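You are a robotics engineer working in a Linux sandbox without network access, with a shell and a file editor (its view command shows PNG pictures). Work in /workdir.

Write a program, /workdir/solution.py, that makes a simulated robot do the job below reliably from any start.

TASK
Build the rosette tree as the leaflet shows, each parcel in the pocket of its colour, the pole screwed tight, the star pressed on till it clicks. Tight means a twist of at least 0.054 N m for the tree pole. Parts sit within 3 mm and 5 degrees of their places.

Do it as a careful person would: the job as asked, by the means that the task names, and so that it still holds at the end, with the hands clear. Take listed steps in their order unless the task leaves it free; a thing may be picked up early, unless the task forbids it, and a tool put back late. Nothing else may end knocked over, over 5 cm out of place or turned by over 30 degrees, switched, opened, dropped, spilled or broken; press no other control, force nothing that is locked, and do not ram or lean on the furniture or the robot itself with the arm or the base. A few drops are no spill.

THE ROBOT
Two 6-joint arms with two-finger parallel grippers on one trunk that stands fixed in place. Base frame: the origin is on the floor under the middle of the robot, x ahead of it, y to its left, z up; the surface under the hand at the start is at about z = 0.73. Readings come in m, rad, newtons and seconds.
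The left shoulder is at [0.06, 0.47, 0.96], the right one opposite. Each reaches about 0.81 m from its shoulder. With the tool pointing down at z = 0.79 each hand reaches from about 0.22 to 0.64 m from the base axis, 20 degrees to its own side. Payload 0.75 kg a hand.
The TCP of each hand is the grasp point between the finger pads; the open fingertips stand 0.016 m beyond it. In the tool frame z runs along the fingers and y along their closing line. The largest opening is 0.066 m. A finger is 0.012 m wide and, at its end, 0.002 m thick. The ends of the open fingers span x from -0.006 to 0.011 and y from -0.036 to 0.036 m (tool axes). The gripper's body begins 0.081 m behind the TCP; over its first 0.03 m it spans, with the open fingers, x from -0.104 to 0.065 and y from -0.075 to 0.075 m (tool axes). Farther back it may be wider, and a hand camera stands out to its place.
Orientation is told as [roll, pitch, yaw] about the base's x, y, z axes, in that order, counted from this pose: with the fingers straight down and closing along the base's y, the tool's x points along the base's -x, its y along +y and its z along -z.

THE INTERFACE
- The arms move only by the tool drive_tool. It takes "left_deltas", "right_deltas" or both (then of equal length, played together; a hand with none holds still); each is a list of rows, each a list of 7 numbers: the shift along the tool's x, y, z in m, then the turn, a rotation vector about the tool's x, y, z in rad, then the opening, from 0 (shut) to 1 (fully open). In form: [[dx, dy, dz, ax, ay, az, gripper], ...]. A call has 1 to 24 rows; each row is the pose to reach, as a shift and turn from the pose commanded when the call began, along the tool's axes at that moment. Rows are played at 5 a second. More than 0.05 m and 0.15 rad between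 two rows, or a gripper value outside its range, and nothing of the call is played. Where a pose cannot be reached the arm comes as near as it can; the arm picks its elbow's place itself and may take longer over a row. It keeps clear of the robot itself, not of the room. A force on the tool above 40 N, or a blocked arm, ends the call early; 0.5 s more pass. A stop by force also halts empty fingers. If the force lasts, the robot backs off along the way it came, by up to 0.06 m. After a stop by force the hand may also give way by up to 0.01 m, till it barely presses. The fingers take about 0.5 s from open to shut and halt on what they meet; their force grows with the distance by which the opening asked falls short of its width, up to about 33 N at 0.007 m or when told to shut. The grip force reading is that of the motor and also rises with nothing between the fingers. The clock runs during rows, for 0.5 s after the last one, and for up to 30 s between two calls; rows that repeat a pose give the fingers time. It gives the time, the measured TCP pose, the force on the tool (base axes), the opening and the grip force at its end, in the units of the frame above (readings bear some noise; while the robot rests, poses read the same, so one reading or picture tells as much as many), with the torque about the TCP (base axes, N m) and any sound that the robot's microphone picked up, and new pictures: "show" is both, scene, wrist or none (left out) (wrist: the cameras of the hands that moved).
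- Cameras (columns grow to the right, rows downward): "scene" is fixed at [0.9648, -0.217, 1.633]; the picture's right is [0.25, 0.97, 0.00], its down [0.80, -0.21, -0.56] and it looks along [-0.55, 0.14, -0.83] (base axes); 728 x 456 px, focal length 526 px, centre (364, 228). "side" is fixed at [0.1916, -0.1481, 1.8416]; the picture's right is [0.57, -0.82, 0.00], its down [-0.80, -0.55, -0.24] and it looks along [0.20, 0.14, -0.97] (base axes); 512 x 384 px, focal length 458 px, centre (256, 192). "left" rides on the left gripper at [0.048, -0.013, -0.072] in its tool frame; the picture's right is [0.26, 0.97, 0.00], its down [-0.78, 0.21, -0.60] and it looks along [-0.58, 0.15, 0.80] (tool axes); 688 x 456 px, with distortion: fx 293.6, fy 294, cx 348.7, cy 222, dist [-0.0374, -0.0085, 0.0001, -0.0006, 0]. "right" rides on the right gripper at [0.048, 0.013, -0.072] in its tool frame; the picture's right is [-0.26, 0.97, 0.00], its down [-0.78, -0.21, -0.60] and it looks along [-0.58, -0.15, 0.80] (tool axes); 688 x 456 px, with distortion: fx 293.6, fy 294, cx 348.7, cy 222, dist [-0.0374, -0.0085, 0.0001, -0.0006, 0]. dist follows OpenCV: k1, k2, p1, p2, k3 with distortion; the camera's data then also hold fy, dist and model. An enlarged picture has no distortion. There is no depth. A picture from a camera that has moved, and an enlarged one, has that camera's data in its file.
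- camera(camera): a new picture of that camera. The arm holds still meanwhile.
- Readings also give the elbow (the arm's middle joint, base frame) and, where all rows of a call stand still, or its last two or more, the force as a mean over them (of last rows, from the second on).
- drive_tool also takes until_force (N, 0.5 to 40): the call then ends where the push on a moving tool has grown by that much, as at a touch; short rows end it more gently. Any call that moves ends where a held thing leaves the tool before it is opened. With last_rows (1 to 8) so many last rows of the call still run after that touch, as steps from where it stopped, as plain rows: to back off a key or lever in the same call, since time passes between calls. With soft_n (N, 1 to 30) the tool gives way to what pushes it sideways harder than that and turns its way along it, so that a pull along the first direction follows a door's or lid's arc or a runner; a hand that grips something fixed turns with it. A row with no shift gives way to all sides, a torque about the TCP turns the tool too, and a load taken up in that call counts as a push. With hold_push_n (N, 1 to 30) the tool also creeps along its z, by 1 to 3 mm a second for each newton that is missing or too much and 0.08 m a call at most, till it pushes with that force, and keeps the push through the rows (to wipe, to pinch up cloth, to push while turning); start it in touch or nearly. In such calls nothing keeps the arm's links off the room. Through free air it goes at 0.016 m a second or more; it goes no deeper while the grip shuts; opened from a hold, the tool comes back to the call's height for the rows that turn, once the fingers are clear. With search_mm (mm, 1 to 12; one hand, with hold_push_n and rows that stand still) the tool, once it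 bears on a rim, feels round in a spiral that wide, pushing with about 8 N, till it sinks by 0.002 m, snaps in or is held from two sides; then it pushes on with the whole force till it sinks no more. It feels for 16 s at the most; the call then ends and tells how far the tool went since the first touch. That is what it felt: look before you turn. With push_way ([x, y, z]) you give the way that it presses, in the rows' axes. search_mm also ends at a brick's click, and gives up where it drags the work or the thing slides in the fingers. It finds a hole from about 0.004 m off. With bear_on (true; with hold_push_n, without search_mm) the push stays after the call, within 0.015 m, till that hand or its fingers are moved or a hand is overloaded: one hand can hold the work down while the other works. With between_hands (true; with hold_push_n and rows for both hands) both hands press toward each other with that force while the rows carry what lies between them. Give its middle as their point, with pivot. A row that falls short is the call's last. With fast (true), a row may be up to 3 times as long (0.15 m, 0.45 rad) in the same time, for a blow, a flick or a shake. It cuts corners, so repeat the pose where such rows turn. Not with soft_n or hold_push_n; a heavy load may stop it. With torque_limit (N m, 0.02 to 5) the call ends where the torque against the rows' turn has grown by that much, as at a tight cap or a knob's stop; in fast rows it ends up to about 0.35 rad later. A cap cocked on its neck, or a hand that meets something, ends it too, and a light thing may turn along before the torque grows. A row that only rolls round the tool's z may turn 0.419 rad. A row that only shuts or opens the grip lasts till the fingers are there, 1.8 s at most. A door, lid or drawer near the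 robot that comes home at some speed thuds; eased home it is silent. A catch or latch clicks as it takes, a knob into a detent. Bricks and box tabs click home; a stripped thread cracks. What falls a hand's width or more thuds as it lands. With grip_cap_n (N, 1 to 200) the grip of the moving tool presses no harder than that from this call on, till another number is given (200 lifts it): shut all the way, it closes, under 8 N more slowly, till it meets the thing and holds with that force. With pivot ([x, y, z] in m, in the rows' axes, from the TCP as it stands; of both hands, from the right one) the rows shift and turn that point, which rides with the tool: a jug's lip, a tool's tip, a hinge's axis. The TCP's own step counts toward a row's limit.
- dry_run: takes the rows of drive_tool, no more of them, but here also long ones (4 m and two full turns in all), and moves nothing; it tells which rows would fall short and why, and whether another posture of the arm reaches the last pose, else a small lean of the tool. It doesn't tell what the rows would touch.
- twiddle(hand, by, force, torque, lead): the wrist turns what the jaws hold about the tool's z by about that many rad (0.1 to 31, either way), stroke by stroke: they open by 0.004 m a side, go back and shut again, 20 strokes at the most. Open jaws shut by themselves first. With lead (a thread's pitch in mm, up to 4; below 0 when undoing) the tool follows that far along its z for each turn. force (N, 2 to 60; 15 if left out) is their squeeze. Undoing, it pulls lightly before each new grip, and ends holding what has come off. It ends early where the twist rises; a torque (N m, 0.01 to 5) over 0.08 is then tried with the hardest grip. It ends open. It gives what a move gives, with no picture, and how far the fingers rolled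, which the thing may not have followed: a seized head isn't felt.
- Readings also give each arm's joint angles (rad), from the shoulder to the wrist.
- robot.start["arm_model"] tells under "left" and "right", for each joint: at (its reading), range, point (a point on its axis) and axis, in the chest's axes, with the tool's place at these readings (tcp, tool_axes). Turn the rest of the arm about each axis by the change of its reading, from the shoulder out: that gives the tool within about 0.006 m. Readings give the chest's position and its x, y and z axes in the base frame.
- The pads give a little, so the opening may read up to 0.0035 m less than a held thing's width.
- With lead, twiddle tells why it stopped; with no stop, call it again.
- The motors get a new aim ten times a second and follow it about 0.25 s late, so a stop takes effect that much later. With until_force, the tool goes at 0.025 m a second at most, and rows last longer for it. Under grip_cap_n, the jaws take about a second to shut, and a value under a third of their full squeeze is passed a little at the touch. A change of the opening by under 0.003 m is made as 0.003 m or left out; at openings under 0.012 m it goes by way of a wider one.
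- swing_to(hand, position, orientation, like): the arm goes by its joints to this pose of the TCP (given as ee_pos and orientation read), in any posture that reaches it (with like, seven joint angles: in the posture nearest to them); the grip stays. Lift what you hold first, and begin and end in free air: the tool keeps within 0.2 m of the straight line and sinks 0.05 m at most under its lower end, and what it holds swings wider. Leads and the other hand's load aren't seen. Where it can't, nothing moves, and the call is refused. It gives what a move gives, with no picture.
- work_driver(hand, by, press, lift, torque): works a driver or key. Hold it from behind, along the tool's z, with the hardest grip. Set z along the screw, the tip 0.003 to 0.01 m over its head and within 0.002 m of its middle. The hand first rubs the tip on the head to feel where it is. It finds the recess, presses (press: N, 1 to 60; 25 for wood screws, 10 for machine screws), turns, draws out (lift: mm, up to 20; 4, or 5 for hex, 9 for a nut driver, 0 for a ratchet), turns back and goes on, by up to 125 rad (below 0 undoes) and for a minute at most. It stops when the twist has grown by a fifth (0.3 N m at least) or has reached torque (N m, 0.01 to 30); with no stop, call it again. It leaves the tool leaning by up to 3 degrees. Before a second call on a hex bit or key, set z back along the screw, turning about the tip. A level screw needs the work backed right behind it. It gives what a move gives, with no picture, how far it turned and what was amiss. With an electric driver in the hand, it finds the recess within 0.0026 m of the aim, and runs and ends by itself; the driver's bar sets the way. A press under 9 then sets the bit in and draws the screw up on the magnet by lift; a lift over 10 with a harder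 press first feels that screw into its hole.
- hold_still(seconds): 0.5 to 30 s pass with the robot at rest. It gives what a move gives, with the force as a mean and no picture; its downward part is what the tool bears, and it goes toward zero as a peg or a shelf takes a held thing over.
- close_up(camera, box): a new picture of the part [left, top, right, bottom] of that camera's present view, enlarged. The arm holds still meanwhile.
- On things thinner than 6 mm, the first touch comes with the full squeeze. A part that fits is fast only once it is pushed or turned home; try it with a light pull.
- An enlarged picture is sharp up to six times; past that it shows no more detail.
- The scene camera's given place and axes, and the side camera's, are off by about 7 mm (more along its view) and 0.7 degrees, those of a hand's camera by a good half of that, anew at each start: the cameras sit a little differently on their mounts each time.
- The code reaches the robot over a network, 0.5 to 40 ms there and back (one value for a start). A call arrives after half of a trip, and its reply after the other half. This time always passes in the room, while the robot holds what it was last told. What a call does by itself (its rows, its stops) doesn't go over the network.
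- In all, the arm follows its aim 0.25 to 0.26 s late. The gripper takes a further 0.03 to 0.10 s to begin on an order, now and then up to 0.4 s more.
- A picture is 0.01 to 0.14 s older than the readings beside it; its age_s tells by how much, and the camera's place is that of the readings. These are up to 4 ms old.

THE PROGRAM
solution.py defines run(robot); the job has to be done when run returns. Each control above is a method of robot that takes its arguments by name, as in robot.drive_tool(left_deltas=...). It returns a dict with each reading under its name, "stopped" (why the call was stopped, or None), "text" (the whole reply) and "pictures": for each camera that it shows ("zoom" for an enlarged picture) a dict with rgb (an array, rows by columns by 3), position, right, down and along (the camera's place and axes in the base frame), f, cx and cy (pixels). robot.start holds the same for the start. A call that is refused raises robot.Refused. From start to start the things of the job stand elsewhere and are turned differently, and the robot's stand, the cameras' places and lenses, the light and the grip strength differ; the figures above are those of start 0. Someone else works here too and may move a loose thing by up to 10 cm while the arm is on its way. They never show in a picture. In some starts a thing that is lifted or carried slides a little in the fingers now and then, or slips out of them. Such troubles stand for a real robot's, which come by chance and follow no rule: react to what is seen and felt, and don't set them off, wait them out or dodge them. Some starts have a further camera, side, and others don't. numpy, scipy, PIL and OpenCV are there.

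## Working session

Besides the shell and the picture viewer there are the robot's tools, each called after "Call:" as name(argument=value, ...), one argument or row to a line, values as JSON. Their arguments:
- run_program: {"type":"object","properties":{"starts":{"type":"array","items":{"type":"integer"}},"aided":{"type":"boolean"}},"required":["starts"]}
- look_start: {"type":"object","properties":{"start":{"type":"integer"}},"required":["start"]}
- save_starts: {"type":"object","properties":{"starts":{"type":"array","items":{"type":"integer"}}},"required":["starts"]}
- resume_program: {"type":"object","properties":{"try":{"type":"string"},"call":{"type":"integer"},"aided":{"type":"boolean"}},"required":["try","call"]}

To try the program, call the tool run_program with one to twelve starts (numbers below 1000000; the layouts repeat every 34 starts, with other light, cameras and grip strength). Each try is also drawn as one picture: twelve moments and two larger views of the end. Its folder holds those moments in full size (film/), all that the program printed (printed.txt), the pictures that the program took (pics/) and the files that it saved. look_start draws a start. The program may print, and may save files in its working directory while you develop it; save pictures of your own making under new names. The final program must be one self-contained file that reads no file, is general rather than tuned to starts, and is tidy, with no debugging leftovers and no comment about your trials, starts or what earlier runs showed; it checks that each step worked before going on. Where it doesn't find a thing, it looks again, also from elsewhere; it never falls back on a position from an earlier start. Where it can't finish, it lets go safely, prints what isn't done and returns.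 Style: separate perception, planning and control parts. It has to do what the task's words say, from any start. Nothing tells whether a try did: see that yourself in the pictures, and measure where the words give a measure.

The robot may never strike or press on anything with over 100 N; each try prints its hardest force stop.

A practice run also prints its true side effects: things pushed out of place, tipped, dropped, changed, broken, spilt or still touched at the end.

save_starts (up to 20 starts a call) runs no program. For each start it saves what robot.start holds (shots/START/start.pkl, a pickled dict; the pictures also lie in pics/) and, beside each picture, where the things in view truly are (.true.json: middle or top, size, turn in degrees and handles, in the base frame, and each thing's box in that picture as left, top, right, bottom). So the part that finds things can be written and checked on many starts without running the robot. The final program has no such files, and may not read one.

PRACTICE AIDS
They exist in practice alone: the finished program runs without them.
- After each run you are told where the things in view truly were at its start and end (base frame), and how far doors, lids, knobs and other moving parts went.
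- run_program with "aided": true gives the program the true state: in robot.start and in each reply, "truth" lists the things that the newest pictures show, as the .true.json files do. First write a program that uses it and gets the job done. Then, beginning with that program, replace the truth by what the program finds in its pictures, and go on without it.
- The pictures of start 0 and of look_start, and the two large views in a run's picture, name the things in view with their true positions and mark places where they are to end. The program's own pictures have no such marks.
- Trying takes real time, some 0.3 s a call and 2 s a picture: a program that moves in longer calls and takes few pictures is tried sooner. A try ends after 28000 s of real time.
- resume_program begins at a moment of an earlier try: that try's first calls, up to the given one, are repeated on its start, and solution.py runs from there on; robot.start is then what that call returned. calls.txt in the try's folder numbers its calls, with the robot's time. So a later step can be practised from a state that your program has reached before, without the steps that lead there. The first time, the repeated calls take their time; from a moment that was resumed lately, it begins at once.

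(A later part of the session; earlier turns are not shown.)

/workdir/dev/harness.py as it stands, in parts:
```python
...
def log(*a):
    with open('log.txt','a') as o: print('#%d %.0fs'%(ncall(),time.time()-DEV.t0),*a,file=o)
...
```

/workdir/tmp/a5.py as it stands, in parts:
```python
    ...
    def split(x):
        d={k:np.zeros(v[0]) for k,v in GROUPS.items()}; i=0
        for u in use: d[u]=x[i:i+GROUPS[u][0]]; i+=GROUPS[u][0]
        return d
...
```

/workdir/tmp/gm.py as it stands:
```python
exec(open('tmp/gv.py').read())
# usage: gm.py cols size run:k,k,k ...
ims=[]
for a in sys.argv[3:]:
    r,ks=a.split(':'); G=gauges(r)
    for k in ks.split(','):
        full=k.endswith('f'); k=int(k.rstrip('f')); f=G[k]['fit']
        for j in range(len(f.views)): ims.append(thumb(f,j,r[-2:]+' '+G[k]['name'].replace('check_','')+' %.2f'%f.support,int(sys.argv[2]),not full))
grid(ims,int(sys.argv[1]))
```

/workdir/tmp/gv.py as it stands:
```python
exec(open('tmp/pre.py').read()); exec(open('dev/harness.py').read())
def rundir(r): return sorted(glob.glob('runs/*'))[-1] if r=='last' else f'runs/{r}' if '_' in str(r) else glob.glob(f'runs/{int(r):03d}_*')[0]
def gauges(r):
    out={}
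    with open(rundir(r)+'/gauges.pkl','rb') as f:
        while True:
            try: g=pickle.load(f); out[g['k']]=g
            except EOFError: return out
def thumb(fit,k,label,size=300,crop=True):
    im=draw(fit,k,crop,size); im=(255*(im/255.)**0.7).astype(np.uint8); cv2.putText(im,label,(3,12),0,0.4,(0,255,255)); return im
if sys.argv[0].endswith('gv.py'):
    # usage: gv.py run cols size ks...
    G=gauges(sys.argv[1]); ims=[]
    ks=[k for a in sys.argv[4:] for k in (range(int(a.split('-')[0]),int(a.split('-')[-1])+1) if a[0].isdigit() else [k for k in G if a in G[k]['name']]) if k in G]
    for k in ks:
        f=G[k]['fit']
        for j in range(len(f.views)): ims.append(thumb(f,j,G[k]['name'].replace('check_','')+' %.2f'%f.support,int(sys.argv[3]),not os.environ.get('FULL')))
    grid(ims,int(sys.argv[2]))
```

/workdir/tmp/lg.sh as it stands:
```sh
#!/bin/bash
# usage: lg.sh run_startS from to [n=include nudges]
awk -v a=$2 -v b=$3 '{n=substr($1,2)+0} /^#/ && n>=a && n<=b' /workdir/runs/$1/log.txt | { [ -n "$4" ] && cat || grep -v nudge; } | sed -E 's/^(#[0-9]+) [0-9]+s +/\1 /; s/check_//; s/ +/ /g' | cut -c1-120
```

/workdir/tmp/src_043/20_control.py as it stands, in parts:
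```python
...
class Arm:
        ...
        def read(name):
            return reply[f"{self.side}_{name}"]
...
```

View /workdir/tmp/a.png

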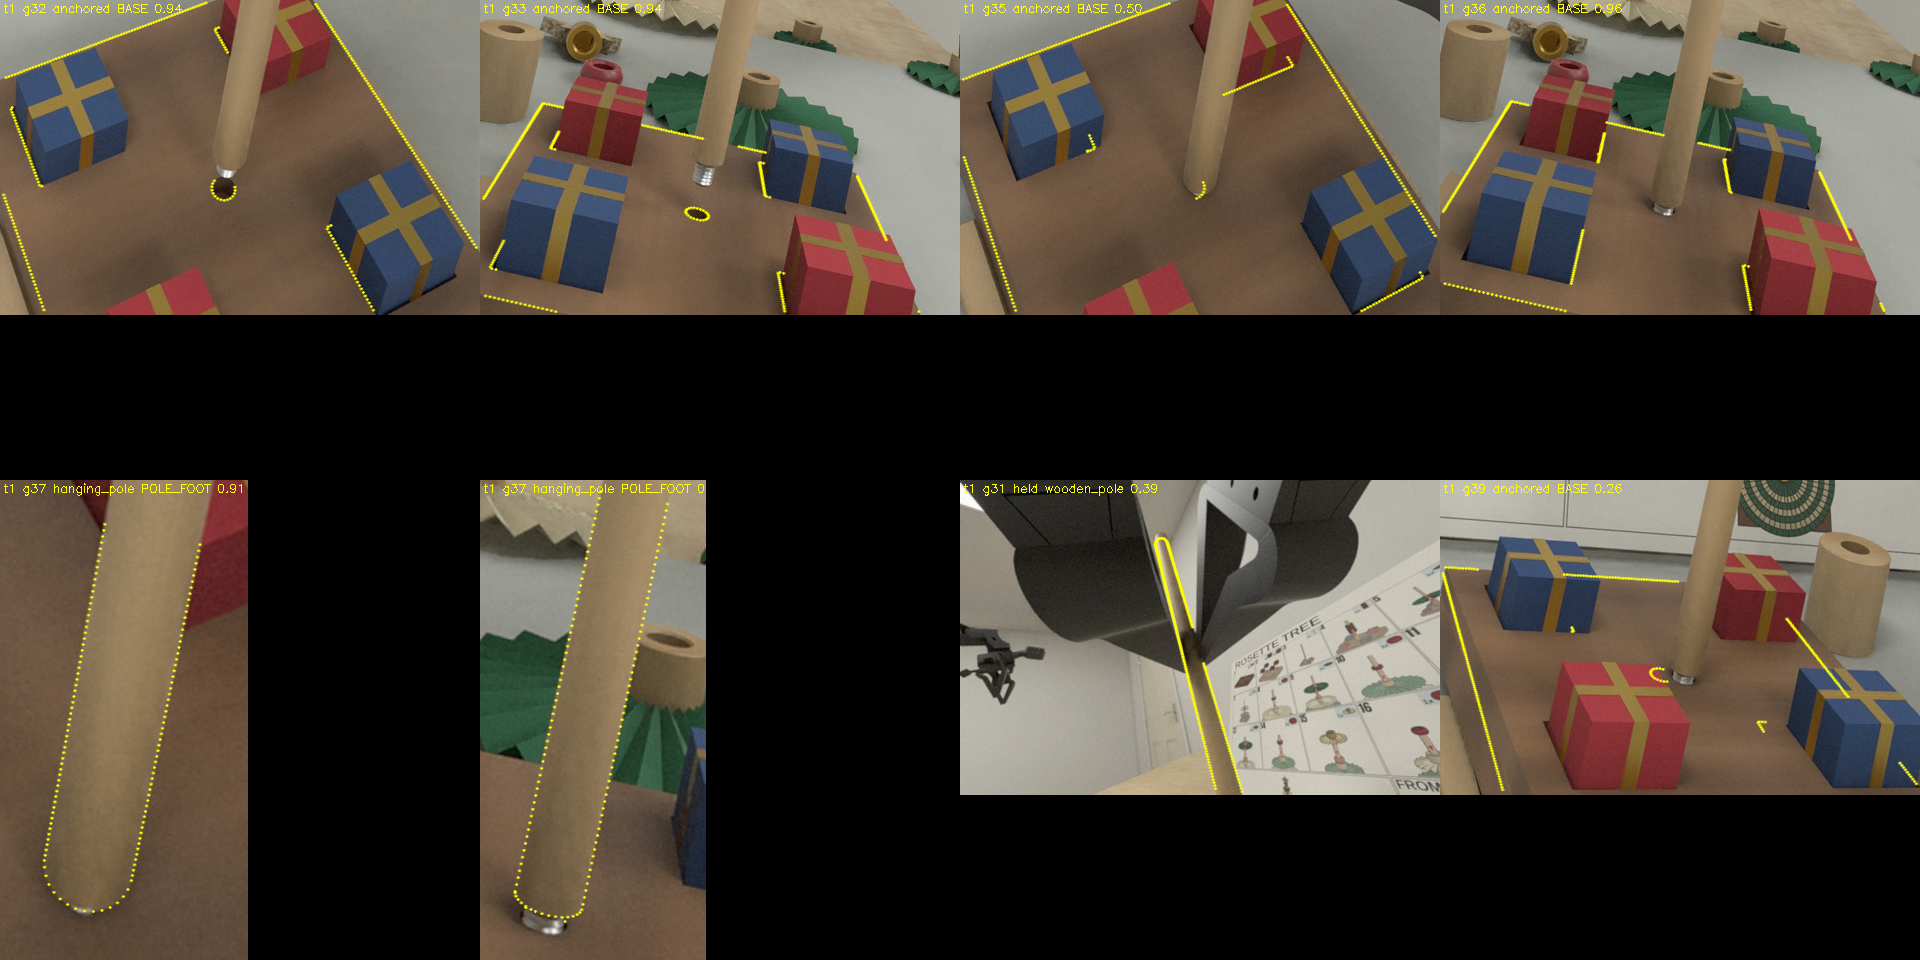

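```bash
cd /workdir && tmp/lg.sh 043_start6 575 665 n | grep -v "^#5[0-9][0-9] nudge" | cut -c1-110; grep -B1 "find its bearings" runs/043_start[79]/log.txt | grep anchored | cut -c1-150
```

```text
#579 g69 lying giant_green_rosette n1 sup 0.65 d [0.4 0.2 -0.1] [0.0 0.0 2.7]
#579 ERRAND giant green rosette right lean 0.92 cost 0.1 at [330.9 -151.3 744.8] 
#586 g70 lying giant_green_rosette n1 sup 0.67 d [-2.7 -0.1 1.4] [0.1 -0.0 10.9]
#592 g71 lying giant_green_rosette n2 sup 0.57 d [-0.4 -0.4 0.4] [0.0 -0.0 -0.4]
#599 grip 0.0202 0.7
#600 DELIVER giant green rosette 5
#607 g72 held giant_green_rosette n1 sup 0.67 d [0.3 -0.3 -1.2] [-0.0 0.0 0.0]
#617 g73 anchored POLE_TOP n1 sup 0.92 d [-0.5 -1.3 -0.7] [0.1 -0.1 0.0]
#617 g74 anchored POLE_TOP n1 sup 0.88 d [-1.3 -1.2 -1.6] [0.1 0.1 -0.0]
#617 g75 gauge_from_aside giant_green_rosette n2 sup 0.85 d [2.4 0.7 1.4] [0.3 0.3 0.1]
#617 adopt shift [-2.4 -0.7 -1.4]
#619 nudge [0.8 0.1 -3.7] F [3.4 2.1 4.4]
#620 nudge [-1.7 3.0 0.8] F [13.2 4.2 -1. ]
#621 nudge [-4.1 1.6 -3.5] F [4.9 2.8 4.2]
#622 nudge [-1.1 0.0 -0.6] F [-12.7 -3.9 -3. ]
#623 nudge [1.1 0.0 0.2] F [-14.1 -4.4 -3.3]
#624 nudge [1.0 -0.9 0.2] F [15.4 6.6 -1.4]
#625 nudge [0.5 -0.5 0.5] F [13. 5.1 -1.8]
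#626 nudge [0.9 1.0 -0.7] F [2.4 0.5 5.3]
#627 nudge [1.2 0.4 1.1] F [ 9.1 2. -1.4]
#628 nudge [2.0 1.3 3.1] F [4.1 0.7 8. ]
#630 g76 gauge_from_aside giant_green_rosette n1 sup 0.64 d [-0.3 0.7 -1.3] [-0.9 0.4 -0.0]
#630 adopt shift [0.3 -0.7 1.4]
#632 TROUBLE the right arm did not get there: stopped in row 7 (right hand): the force on the tool passed its 
#632 RECOVER
#633 DELIVER giant green rosette 4
#638 g77 held giant_green_rosette n1 sup 0.31 d [0.9 -0.7 -4.7] [-0.0 -0.0 0.0]
#638 TROUBLE the giant green rosette does not sit well in the hand
#648 g78 anchored POLE_TOP n1 sup 0.62 d [-0.6 -0.1 -5.4] [-0.0 -0.1 0.0]
#648 g79 anchored POLE_TOP n1 sup 0.86 d [-1.1 -1.2 -1.4] [0.1 0.1 -0.0]
#648 g80 gauge_from_aside giant_green_rosette n2 sup 0.27 d [2.7 -0.5 3.8] [-28.5 16.3 -0.1]
#648 TROUBLE the giant green rosette does not sit well in the hand
#648 RECOVER
#648 DELIVER giant green rosette 3
#653 g81 held giant_green_rosette n1 sup 0.36 d [0.7 -0.6 -5.2] [0.0 -0.0 -0.0]
#662 g82 anchored POLE_TOP n1 sup 0.91 d [-0.2 -1.8 -1.4] [0.1 0.0 0.0]
#662 g83 anchored POLE_TOP n1 sup 0.92 d [-1.1 -1.1 -1.3] [0.1 0.1 -0.0]
#662 g84 gauge_from_aside giant_green_rosette n2 sup 0.27 d [0.2 -4.8 -3.1] [-0.6 -0.3 0.0]
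#662 TROUBLE the giant green rosette does not sit well in the hand
#662 RECOVER
#662 DELIVER giant green rosette 2
runs/043_start7/log.txt-#1307 2758s    g184 anchored POLE_TOP n1 sup 0.36 d [-0.2 -2.2 0.2] [-0.0 0.0 -0.0]
runs/043_start9/log.txt-#967 2188s    g130 anchored POLE_TOP n1 sup 0.40 d [1.2 -1.2 -0.3] [0.0 0.2 -0.0]
runs/043_start9/log.txt-#1250 2731s    g172 anchored POLE_TOP n1 sup 0.41 d [1.3 1.1 0.1] [-0.0 0.0 0.0]
```

```bash
cd /workdir && python3 tmp/gm.py 4 480 043_start6:75f,76f,77f,80f 043_start7:184f 043_start9:130f,172f; tmp/lg.sh 043_start6 695 778 n | cut -c1-100 | tail -22
```

```text
#743 RECOVER
#743 DELIVER giant green rosette 4
#748 g101 held giant_green_rosette n1 sup 0.71 d [-0.1 0.1 0.2] [-0.0 0.0 -0.0]
#758 g102 anchored POLE_TOP n1 sup 0.92 d [-0.4 -0.9 -1.0] [0.1 -0.1 0.0]
#758 g103 anchored POLE_TOP n1 sup 0.86 d [-1.2 -1.0 -1.5] [0.1 0.1 -0.0]
#758 g104 gauge_from_aside giant_green_rosette n2 sup 0.60 d [2.6 1.9 0.9] [-0.2 0.4 -0.0]
#758 adopt shift [-2.5 -1.8 -0.9]
#760 nudge [-0.1 0.3 1.8] F [13.5 4.1 -0.7]
#761 nudge [-0.2 -0.3 -1.6] F [-0.8 -0.7 3.4]
#762 nudge [1.1 -0.8 -1.2] F [-10.6 -2.9 -0.6]
#763 nudge [-0.5 0.4 0.4] F [16. 5. 0.1]
#764 nudge [0.6 -1.7 -2.3] F [-6.7 -3.1 -0.2]
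#765 nudge [-0.9 0.6 -0.6] F [-0.3 -0.4 -6.6]
#766 nudge [-0.3 0.4 0.4] F [-1.1 0.6 -6.8]
#767 nudge [0.7 0.8 -0.4] F [-6.7 -1.8 1.3]
#768 nudge [1.2 1.3 2.6] F [ 6.8 2.4 -1.9]
#769 nudge [2.0 1.2 2.8] F [-1.7 -1.3 4.8]
#771 g105 gauge_from_aside giant_green_rosette n1 sup 0.69 d [-1.3 0.0 -4.4] [-1.8 0.7 0.0]
#771 adopt shift [1.4 0.1 4.4]
#773 TROUBLE the right arm did not get there: stopped in row 9 (right hand): the force on the tool p
#773 RECOVER
#774 DELIVER giant green rosette 3
```

View /workdir/tmp/a.png

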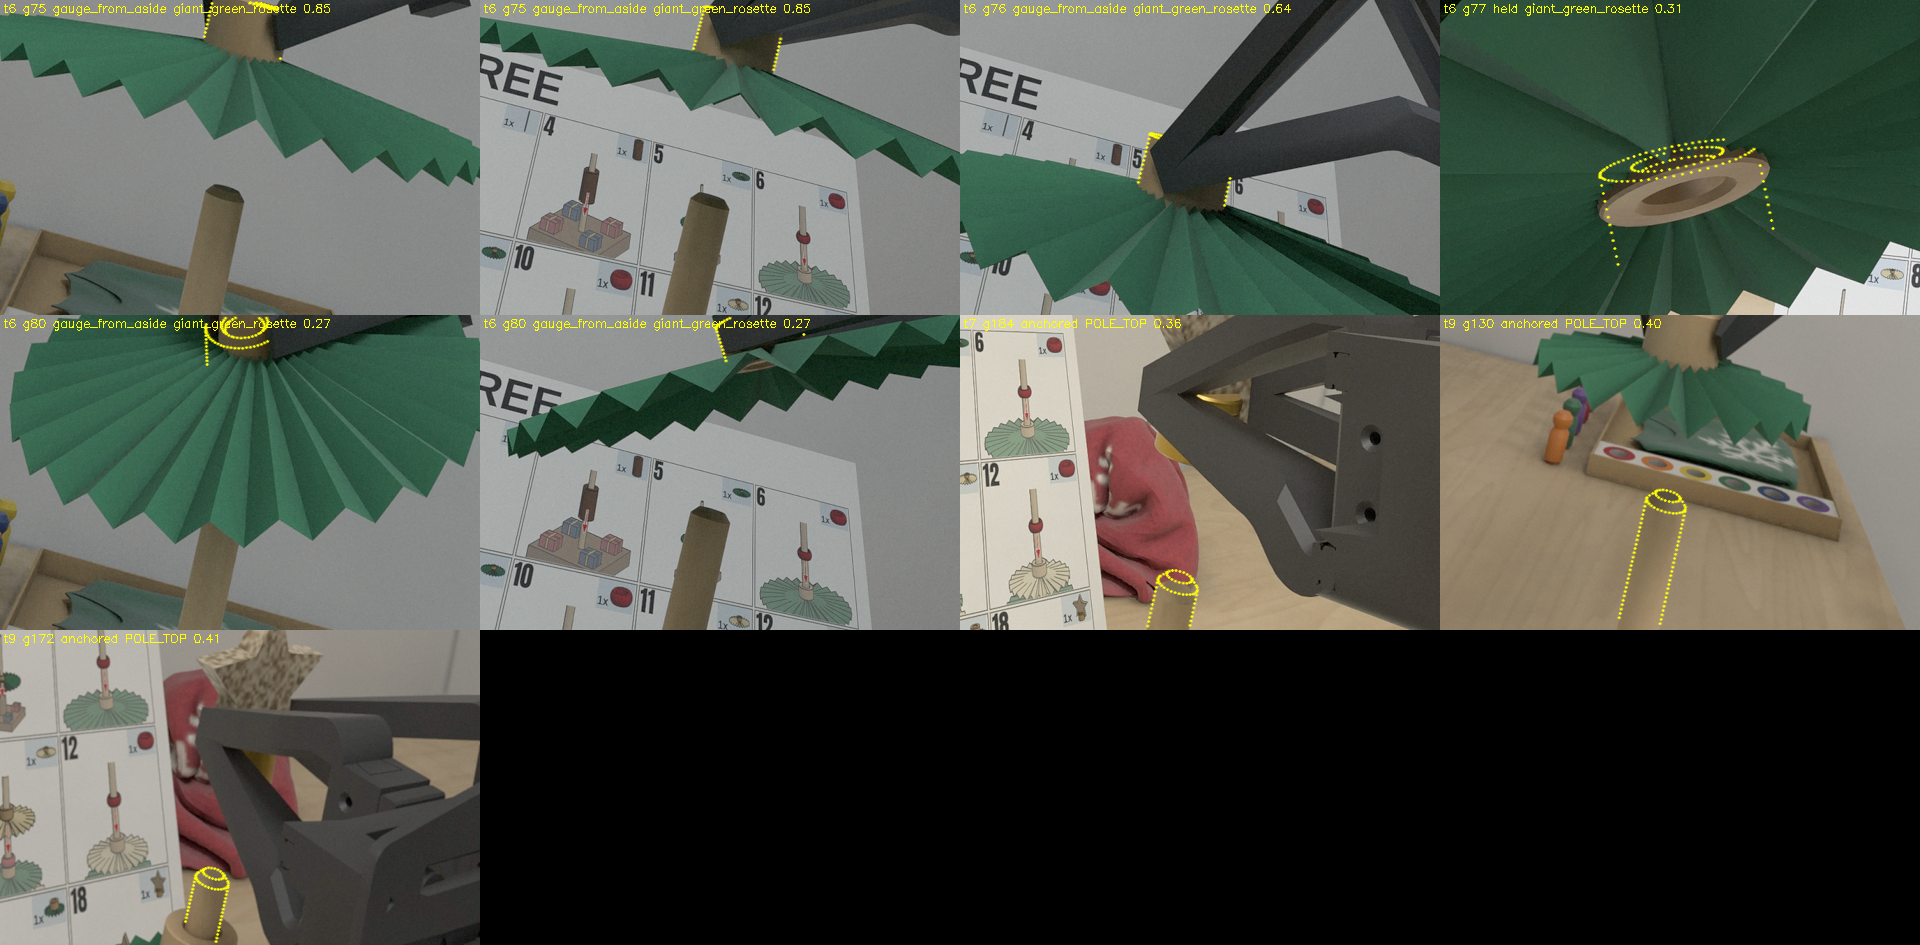

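```bash
cd /workdir && cat dev/devtools.py | sed -n 1,60p | grep -n "class Rec" -A22; grep -n "^63[0-3] \|^#63[0-3]" runs/043_start6/calls.log | cut -c1-900
```

```text
3:class Rec:
4-    """records calls"""
5-    def __init__(s, robot): s._r=robot; s.start=robot.start; s.Refused=robot.Refused; s.log=[]; s.n=0; s.n0=0
6-    def __getattr__(s, name):
7-        f=getattr(s._r,name)
8-        def call(**kw):
9-            r=f(**kw); s.n+=1
10-            with open('calls.log','a') as o:
11-                o.write(f"#{s.n+s.n0} {name} "+str({k:(len(v) if k.endswith('deltas') else v) for k,v in kw.items()})[:200]+' | '+' ; '.join(l for l in r.get('text','').split('\n') if not l.startswith(('left_','right_','chest')))+'\n')
12-            return r
13-        return call
14-def view_pack(v):
15-    d={k:x for k,x in v.__dict__.items() if k not in('cache','screens')}
16-    for k in list(d):
17-        if isinstance(d[k],Pose): d[k]=('pose',d[k].R,d[k].p)
18-    d['rgb']=cv2.imencode('.png',v.rgb)[1]
19-    return d
20-def view_unpack(d):
21-    v=View.__new__(View); v.__dict__.update({k:(Pose(x[1],x[2]) if isinstance(x,tuple) and len(x)==3 and isinstance(x[0],str) else x) for k,x in d.items()}); v.rgb=cv2.imdecode(d['rgb'],1); v.cache={}; v.screens=[(fingers(v.width),v.tool)] if hasattr(v,'width') else []; return v
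22-def save_views(name, views, **extra): pickle.dump(dict(views=[view_pack(v) for v in views], **extra), open(name,'wb'))
23-def load_views(name):
24-    d=pickle.load(open(name,'rb')); d['views']=[view_unpack(v) for v in d['views']]; return d
630:#630 close_up {'camera': 'left', 'box': [257, 17, 438, 138]} | 3.58 times; it has an f, cx and cy of its own
631:#631 drive_tool {'right_deltas': 16} | t: 870.6 ; right joints allow a turn about the tool's z of: [4.538, -1.396] ; stops so far: 1, the hardest at 40 N ; stopped in row 7 (right hand): the force on the tool passed its limit at 40 N (the readings are from after the stop); the commanded pose is now the measured one
632:#632 swing_to {'hand': 'right', 'position': [0.5293101453027209, -0.1542219494390832, 1.0229485680834893], 'orientation': [-0.05536905330394326, -1.0833905681286993, 1.100989264605218], 'like': [0.40702087233530004 | t: 871.3 ; stops so far: 1, the hardest at 40 N
633:#633 drive_tool {'right_deltas': 3} | t: 872.4 ; right joints allow a turn about the tool's z of: [4.363, -1.571] ; stops so far: 1, the hardest at 40 N
```

```bash
cd /workdir && ls runs/043_start6 | head -30 | tr '\n' ' '; sed -n '645,660p' runs/043_start6/calls.txt | cut -c1-260; cat tmp/d3.py | head -20; tmp/lg.sh 043_start4 1030 1068 n;  tmp/lg.sh 043_start4 1265 1293 n
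```

```text
calls.log calls.txt film film.png gauges.pkl log.txt pics printed.txt solution.py state_129.pkl state_149.pkl state_168.pkl state_184.pkl state_205.pkl state_222.pkl state_241.pkl state_257.pkl state_280.pkl state_296.pkl state_494.pkl state_514.pkl state_548.pkl state_579.pkl state_600.pkl state_633.pkl state_648.pkl state_662.pkl state_676.pkl state_706.pkl state_727.pkl 645 888.1 s swing_to
646 889.0 s swing_to
647 889.7 s drive_tool
648 889.7 s close_up
649 895.7 s swing_to
650 897.2 s swing_to
651 898.0 s swing_to
652 898.7 s drive_tool
653 898.7 s close_up
654 900.0 s drive_tool
655 902.3 s swing_to
656 903.8 s swing_to
657 904.5 s drive_tool
658 904.5 s close_up
659 906.9 s swing_to
660 909.2 s swing_to
exec(open('tmp/gv.py').read())
def state(r,c=None):
    fs=sorted(glob.glob(rundir(r)+'/state_*.pkl'),key=lambda f:int(f.split('_')[-1][:-4]))
    return pickle.load(open(fs[0] if c is None else rundir(r)+f'/state_{c}.pkl','rb'))[0]
def refind(r,c,verbose=()):
    b=state(r); V=pickle.load(open(rundir(r)+f'/survey_{c}.pkl','rb'))
    for v in V: v.screens=[(fingers(v.width),v.tool)]
    S=Scene(); S.leaflet,S.mat,S.base=b.scene.leaflet,b.scene.mat,b.scene.base
    F=Finder(S,V,b.casts,S.screens()); F.tried=[]
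    bf=globals()['best_fit']
    def spy(solid,views,guesses,*a,**k):
        f=bf(solid,views,guesses,*a,**k); part=sys._getframe(1).f_locals.get('part')
        if part: F.tried.append((part.name,f,guesses[0][0].p))
        return f
    globals()['best_fit']=spy
    try: F.find_parts(S.parts)
    finally: globals()['best_fit']=bf
    return S,F
def topimg(T):
    l=T.light; im=np.dstack([l+T.tint.imag-(T.tint.real+T.tint.imag)/3,l-(T.tint.real+T.tint.imag)/3,l+T.tint.real-(T.tint.real+T.tint.imag)/3])
#1032 grip 0.0205 0.6
#1033 DELIVER small green rosette 5
#1041 g142 held small_green_rosette n1 sup 0.62 d [-0.1 0.0 0.7] [0.0 -0.0 -0.0]
#1050 g143 anchored POLE_TOP n1 sup 0.89 d [-0.1 -2.7 -2.1] [0.0 -0.1 -0.0]
#1050 g144 anchored POLE_TOP n1 sup 0.62 d [-0.3 -2.2 -1.6] [0.2 -0.1 -0.0]
#1050 g145 gauge_from_aside small_green_rosette n2 sup 0.82 d [2.4 0.2 -1.0] [0.6 0.1 -0.1]
#1050 adopt shift [-2.4 -0.2 1.0]
#1052 nudge [-0.2 -0.5 -1.4] F [ 1.1 -0.4 6.9]
#1053 nudge [-0.5 0.1 -0.5] F [9. 3.4 3.8]
#1054 nudge [-0.1 0.2 -1.0] F [ 0.4 -0.2 4.9]
#1055 nudge [1.0 -0.7 -0.4] F [ 1.6 0.1 -7.6]
#1056 nudge [0.6 -0.1 1.8] F [14. 6. 0.1]
#1057 nudge [0.7 -0.5 -0.0] F [ 1. -0.8 5.4]
#1058 nudge [-1.0 -0.2 -2.3] F [-12.4 -4.7 -2.5]
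#1059 nudge [0.4 -0.2 -0.7] F [ 0.8 -0.7 4. ]
#1060 nudge [0.7 0.5 0.6] F [1.9 0.6 5.2]
#1061 nudge [1.0 0.6 1.1] F [1.4 1.3 6.7]
#1063 g146 gauge_from_aside small_green_rosette n1 sup 0.66 d [0.4 1.3 -1.5] [-8.1 3.9 0.1]
#1063 adopt shift [-0.0 -0.6 1.6]
#1065 TROUBLE the right arm did not get there: stopped in row 11 (right hand): the force on the tool passed its limit at
#1065 RECOVER
#1066 DELIVER small green rosette 4
#1265 DELIVER small green rosette 5
#1271 g168 held small_green_rosette n1 sup 0.56 d [0.2 -0.2 0.4] [-0.0 0.0 -0.0]
#1280 g169 anchored POLE_TOP n1 sup 0.84 d [0.1 -1.9 -2.0] [0.0 -0.1 -0.0]
#1280 g170 anchored POLE_TOP n1 sup 0.61 d [0.0 -2.1 -0.5] [0.1 -0.0 -0.0]
#1280 g171 gauge_from_aside small_green_rosette n2 sup 0.93 d [2.1 -0.8 -0.6] [0.2 0.3 0.1]
#1280 adopt shift [-2.1 0.7 0.6]
#1282 nudge [-0.4 0.8 0.6] F [7.4 3.7 3.7]
#1283 nudge [0.2 0.8 -0.6] F [1.4 0. 6.5]
#1284 nudge [0.1 0.4 0.3] F [ 9.6 7. -2.5]
#1285 nudge [-0.8 0.4 -0.7] F [1.2 0.3 6.8]
#1286 nudge [-0.5 0.5 -0.3] F [1.4 0.5 6.3]
#1287 nudge [0.1 0.5 1.4] F [2.1 0.4 7.7]
#1289 g172 gauge_from_aside small_green_rosette n1 sup 0.70 d [-0.8 0.8 -1.5] [-2.9 1.7 0.2]
#1289 adopt shift [0.9 -0.5 1.5]
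#1291 TROUBLE the right arm did not get there: stopped in row 8 (right hand): the force on the tool passed its limit at 
#1291 RECOVER
#1292 TROUBLE the small green rosette is not in the hand
```

```bash
cd /workdir && python3 tmp/gm.py 7 270 043_start4:143,144,145,146,146f,169,170,171,172,172f 043_start6:73,74,75,76,76f,102,103,104,105,105f
```

```text
(no output)
```

View /workdir/tmp/a.png

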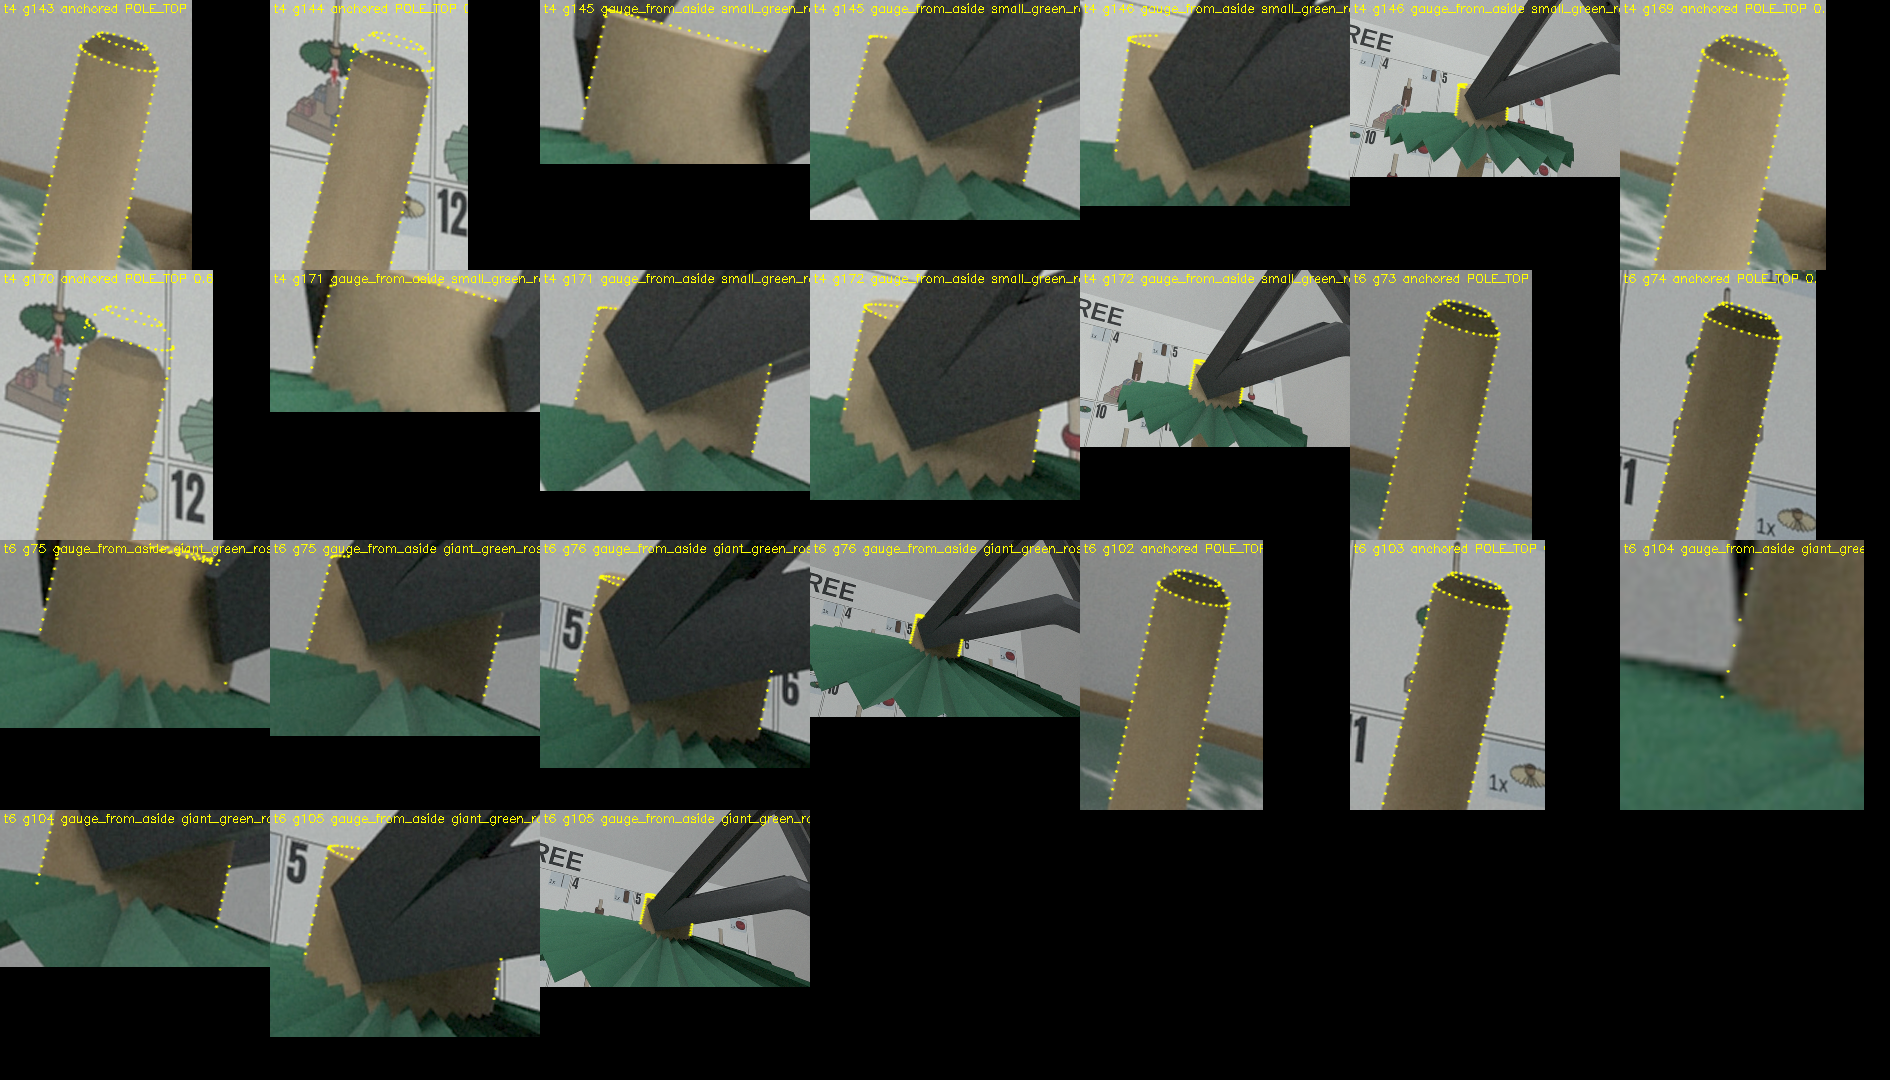

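```bash
cd /workdir && cat > tmp/th.py <<'EOF'
import sys,re,glob
def vecs(l): return [list(map(float,v.split())) for v in re.findall(r'\[([^\]]*)\]',l)]
for d in sorted(glob.glob('runs/%s*'%sys.argv[1])):
    L=open(d+'/log.txt').read().split('\n')
    for i,l in enumerate(L):
        if 'gauge_from_aside' in l and ' n1 ' in l:
            N=[]; j=i-1
            while 'adopt' not in L[j]: 
                if 'nudge' in L[j]: N.append(vecs(L[j]))
                j-=1
            w=l.split(); dd,rr=vecs(l)[:2]; nxt=next((x for x in L[i+1:i+4] if 'TROUBLE' in x),''); out='FORCE' if 'force' in nxt else 'T:'+nxt[-18:] if nxt else ''
            m=N[0][0]; h=lambda v:(v[0]**2+v[1]**2)**.5
            if len(sys.argv)>2 and not out and m[2]<1: continue
            print(d[-2:],w[2],w[4][:9].ljust(9),'n%d'%len(N),'lat %.1f %.1f %.1f %.1f'%tuple(h(n[0]) for n in N[3::-1]),'dz %4.1f %4.1f %4.1f'%tuple(n[0][2] for n in N[2::-1]),'depth %.1f tilt %.0f'%(6-m[2]-dd[2],h(rr)),'sup',w[7],out)
EOF
python3 tmp/th.py 043
```

```text
t4 g65 brown_tru n10 lat 0.6 0.4 0.2 0.7 dz  0.2  0.1  0.8 depth 5.3 tilt 1 sup 0.96 T:t go onto the pole
t4 g70 brown_tru n10 lat 0.9 0.4 1.1 1.8 dz -0.6  1.0  3.6 depth 4.3 tilt 1 sup 0.96 
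t4 g82 giant_gre n10 lat 0.4 0.4 0.5 0.3 dz  0.0  0.3  0.2 depth 8.2 tilt 2 sup 0.83 
t4 g90 red_bead  n10 lat 0.8 1.2 0.4 0.4 dz -0.4 -0.8 -0.7 depth 8.4 tilt 0 sup 0.89 
t4 g98 huge_crea n6 lat 0.2 1.3 0.1 0.6 dz -1.1  0.8  0.3 depth 8.4 tilt 2 sup 0.65 
t4 g106 red_bead  n6 lat 0.3 0.1 0.1 0.1 dz  0.1 -0.1 -1.4 depth 9.6 tilt 1 sup 0.96 
t4 g114 large_gre n7 lat 0.6 0.8 0.4 0.3 dz  0.2  0.8  0.6 depth 6.9 tilt 4 sup 0.67 
t4 g122 red_bead  n6 lat 0.6 0.4 0.5 0.1 dz -0.1 -0.4 -0.7 depth 10.1 tilt 1 sup 0.96 
t4 g130 medium_cr n6 lat 0.4 0.3 0.2 0.1 dz  0.6  0.7  0.9 depth 6.5 tilt 2 sup 0.80 
t4 g138 red_bead  n6 lat 0.6 0.1 0.3 0.1 dz  0.3  0.4  0.3 depth 6.8 tilt 0 sup 0.86 
t4 g146 small_gre n10 lat 1.0 0.4 0.9 1.2 dz -0.7  0.6  1.1 depth 6.4 tilt 9 sup 0.66 FORCE
t4 g155 small_gre n9 lat 0.4 0.1 0.6 1.3 dz  2.0  4.4  6.0 depth 2.2 tilt 1 sup 0.51 T:t go onto the pole
t4 g172 small_gre n6 lat 0.4 0.9 0.7 0.5 dz -0.7 -0.3  1.4 depth 6.1 tilt 3 sup 0.70 FORCE
t4 g180 red_bead  n10 lat 0.6 0.1 0.7 0.9 dz -0.7 -0.4 -0.5 depth 8.0 tilt 0 sup 0.89 
t4 g188 little_cr n8 lat 0.4 1.3 1.3 2.0 dz  1.8  2.2  2.6 depth 4.8 tilt 11 sup 0.53 T:tipped in the hand
t4 g193 little_cr n6 lat 0.1 0.6 0.7 0.5 dz -0.5 -1.4 -0.7 depth 8.8 tilt 1 sup 0.66 
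t4 g205 red_bead  n9 lat 0.4 0.7 0.6 0.8 dz -0.7  1.0  3.9 depth 2.5 tilt 1 sup 0.76 T:t go onto the pole
t4 g210 red_bead  n6 lat 0.5 0.2 0.4 0.6 dz  0.7  0.4  0.7 depth 7.6 tilt 1 sup 0.84 
t4 g218 tiny_gree n10 lat 0.6 0.4 0.7 1.0 dz -0.1  0.2  1.0 depth 7.7 tilt 0 sup 0.46 
t4 g226 gold_star n6 lat 0.2 0.4 0.2 0.4 dz  0.3  1.1  4.0 depth 3.7 tilt 1 sup 0.83 
t5 g81 brown_tru n8 lat 0.4 0.5 1.3 0.5 dz  1.3  1.2  1.3 depth 4.8 tilt 1 sup 0.94 
t5 g89 giant_gre n10 lat 0.7 0.8 0.3 0.4 dz -0.7  0.0  0.7 depth 6.6 tilt 0 sup 0.74 
t5 g97 red_bead  n10 lat 0.5 0.7 0.1 0.4 dz -1.2  0.7 -0.7 depth 8.9 tilt 1 sup 0.88 
t5 g105 huge_crea n10 lat 0.2 0.5 0.7 0.4 dz -1.5 -1.1 -1.4 depth 7.2 tilt 1 sup 0.54 
t5 g113 red_bead  n9 lat 0.4 1.1 0.4 0.6 dz -0.4 -0.6 -0.7 depth 9.6 tilt 0 sup 0.83 
t5 g121 large_gre n6 lat 0.1 1.4 0.9 0.5 dz  1.4 -0.9 -1.1 depth 8.8 tilt 3 sup 0.56 
t5 g129 red_bead  n10 lat 2.1 1.1 0.6 0.9 dz  1.9  1.0  2.3 depth 3.8 tilt 1 sup 0.79 
t5 g137 medium_cr n9 lat 0.3 0.8 1.1 0.6 dz  1.7  1.4  1.5 depth 6.5 tilt 2 sup 0.54 
t5 g145 red_bead  n9 lat 0.5 0.7 0.7 0.5 dz -0.1 -2.9 -0.0 depth 8.9 tilt 0 sup 0.88 
t5 g153 small_gre n10 lat 0.6 0.3 0.2 0.8 dz -0.7 -1.7 -0.8 depth 9.2 tilt 11 sup 0.71 T:tipped in the hand
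t5 g158 small_gre n9 lat 0.5 1.0 0.6 0.2 dz  0.0  0.1  0.4 depth 7.6 tilt 1 sup 0.69 
t5 g166 red_bead  n6 lat 0.4 0.7 1.6 0.6 dz  0.1  1.6  0.0 depth 8.0 tilt 1 sup 0.81 T:t go onto the pole
t5 g171 red_bead  n6 lat 0.4 0.1 0.0 0.1 dz -1.2 -0.5 -0.3 depth 8.1 tilt 1 sup 0.93 
t5 g179 little_cr n10 lat 0.8 0.4 0.6 0.1 dz -1.0  0.0  0.6 depth 5.0 tilt 5 sup 0.84 
t5 g187 red_bead  n10 lat 1.1 0.5 0.7 1.4 dz  2.4  2.7  4.3 depth 2.2 tilt 1 sup 0.92 T:t go onto the pole
t5 g192 red_bead  n10 lat 0.9 1.1 0.6 0.7 dz  4.2  0.8 -0.3 depth 8.7 tilt 3 sup 0.78 
t5 g200 tiny_gree n7 lat 0.5 0.8 0.3 0.4 dz -1.3  1.1 -0.0 depth 8.3 tilt 4 sup 0.89 
t5 g208 gold_star n6 lat 0.4 0.5 0.6 0.5 dz -3.7 -0.7  1.3 depth 2.6 tilt 1 sup 0.80 T:t go onto the pole
t5 g213 gold_star n7 lat 0.3 0.4 0.5 0.7 dz -1.5  0.5  3.1 depth 3.4 tilt 4 sup 0.48 T:is not on the pole
t6 g64 brown_tru n10 lat 1.0 1.4 1.1 0.7 dz  0.5  1.3  2.1 depth 6.1 tilt 1 sup 0.91 
t6 g76 giant_gre n10 lat 0.7 1.3 1.3 2.4 dz -0.7  1.1  3.1 depth 4.2 tilt 1 sup 0.64 FORCE
t6 g105 giant_gre n10 lat 0.5 1.1 1.8 2.3 dz -0.4  2.6  2.8 depth 7.6 tilt 2 sup 0.69 FORCE
t7 g61 brown_tru n7 lat 0.2 0.5 0.8 1.7 dz -0.2  0.2  0.6 depth 8.6 tilt 0 sup 0.91 
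t7 g73 giant_gre n10 lat 1.4 1.9 1.0 1.4 dz -0.0  1.9 -0.4 depth 6.5 tilt 11 sup 0.95 T:tipped in the hand
t7 g82 giant_gre n10 lat 0.6 0.8 0.4 0.5 dz  0.5  0.8  0.4 depth 11.2 tilt 3 sup 0.66 
t7 g90 red_bead  n8 lat 0.4 0.5 0.3 0.3 dz -1.2  0.6 -1.4 depth 9.7 tilt 0 sup 0.97 
t7 g98 huge_crea n10 lat 0.8 1.0 0.2 0.2 dz -0.2 -1.9  0.7 depth 7.0 tilt 0 sup 0.69 
t7 g106 red_bead  n10 lat 0.6 1.3 0.9 0.5 dz -1.6  0.1 -0.6 depth 6.6 tilt 1 sup 0.95 
t7 g114 large_gre n6 lat 0.2 0.9 0.6 1.2 dz -1.6 -1.0 -1.2 depth 9.8 tilt 1 sup 0.66 
t7 g122 red_bead  n6 lat 0.5 1.4 0.3 0.4 dz -2.3 -1.0 -3.8 depth 10.8 tilt 3 sup 0.84 
t7 g130 medium_cr n10 lat 0.3 0.4 0.6 0.6 dz  1.2  1.4  1.6 depth 7.1 tilt 1 sup 0.74 
t7 g138 red_bead  n10 lat 0.9 0.5 0.4 0.5 dz -0.8 -0.1 -0.0 depth 10.0 tilt 1 sup 0.92 
t7 g146 small_gre n6 lat 0.1 0.2 0.5 0.4 dz -1.4 -1.5  0.3 depth 7.1 tilt 4 sup 0.59 
t7 g154 red_bead  n10 lat 0.5 1.5 0.9 0.7 dz  0.4  0.2  0.7 depth 5.7 tilt 0 sup 0.96 
t7 g162 little_cr n7 lat 0.5 1.1 0.6 0.3 dz -0.2 -0.7 -0.2 depth 8.9 tilt 7 sup 0.90 
t7 g171 red_bead  n7 lat 0.2 0.1 0.3 0.7 dz  0.4  1.3  1.7 depth 7.4 tilt 0 sup 0.97 
t7 g179 tiny_gree n10 lat 1.6 0.9 0.2 0.7 dz -0.6 -2.3 -1.1 depth 9.1 tilt 0 sup 0.43 
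t7 g189 gold_star n7 lat 0.1 0.7 0.6 0.4 dz  0.9  0.7  0.8 depth 8.5 tilt 1 sup 0.82 
t9 g61 brown_tru n10 lat 1.4 0.5 0.4 0.9 dz -2.6 -1.1 -2.3 depth 11.8 tilt 1 sup 0.93 
t9 g69 giant_gre n10 lat 0.5 1.0 0.1 0.5 dz  0.6 -0.2  0.8 depth 6.8 tilt 4 sup 0.70 
t9 g77 red_bead  n9 lat 0.0 0.9 2.1 0.6 dz -4.0  5.4 -2.7 depth 10.9 tilt 1 sup 0.91 
t9 g85 huge_crea n6 lat 0.4 0.7 0.8 0.8 dz -0.7 -0.5 -0.2 depth 7.8 tilt 2 sup 0.68 
t9 g93 red_bead  n6 lat 0.4 0.8 0.3 0.8 dz -1.5  0.2 -2.1 depth 9.7 tilt 0 sup 0.79 
t9 g101 large_gre n6 lat 0.3 0.6 0.7 0.4 dz -0.7 -2.1 -1.5 depth 10.4 tilt 1 sup 0.70 
t9 g109 red_bead  n6 lat 0.5 0.9 0.7 0.4 dz -1.1  0.3 -1.3 depth 8.4 tilt 0 sup 0.68 
t9 g117 medium_cr n10 lat 1.0 0.6 0.4 0.8 dz  2.3  1.1  1.5 depth 5.8 tilt 3 sup 0.76 
t9 g125 red_bead  n6 lat 0.4 0.3 0.5 0.8 dz -1.5 -1.9 -3.4 depth 13.1 tilt 0 sup 0.83 
t9 g135 small_gre n10 lat 0.7 1.2 1.1 0.9 dz  1.5  1.3 -0.8 depth 8.9 tilt 3 sup 0.74 
t9 g143 red_bead  n6 lat 0.4 1.7 1.6 1.3 dz  1.4  0.2  2.7 depth 5.5 tilt 3 sup 0.71 
t9 g151 little_cr n10 lat 0.6 1.1 1.1 1.1 dz  0.9  2.3 -0.1 depth 7.3 tilt 5 sup 0.50 
t9 g159 red_bead  n6 lat 0.3 0.3 0.6 0.6 dz  0.7 -1.1  0.8 depth 8.9 tilt 1 sup 0.78 
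t9 g167 tiny_gree n9 lat 0.1 0.2 0.7 0.9 dz -0.3  0.6  1.1 depth 5.2 tilt 2 sup 0.72 
t9 g177 gold_star n10 lat 1.1 0.4 0.5 0.3 dz -0.1  2.1  0.9 depth 6.1 tilt 1 sup 0.74 
```

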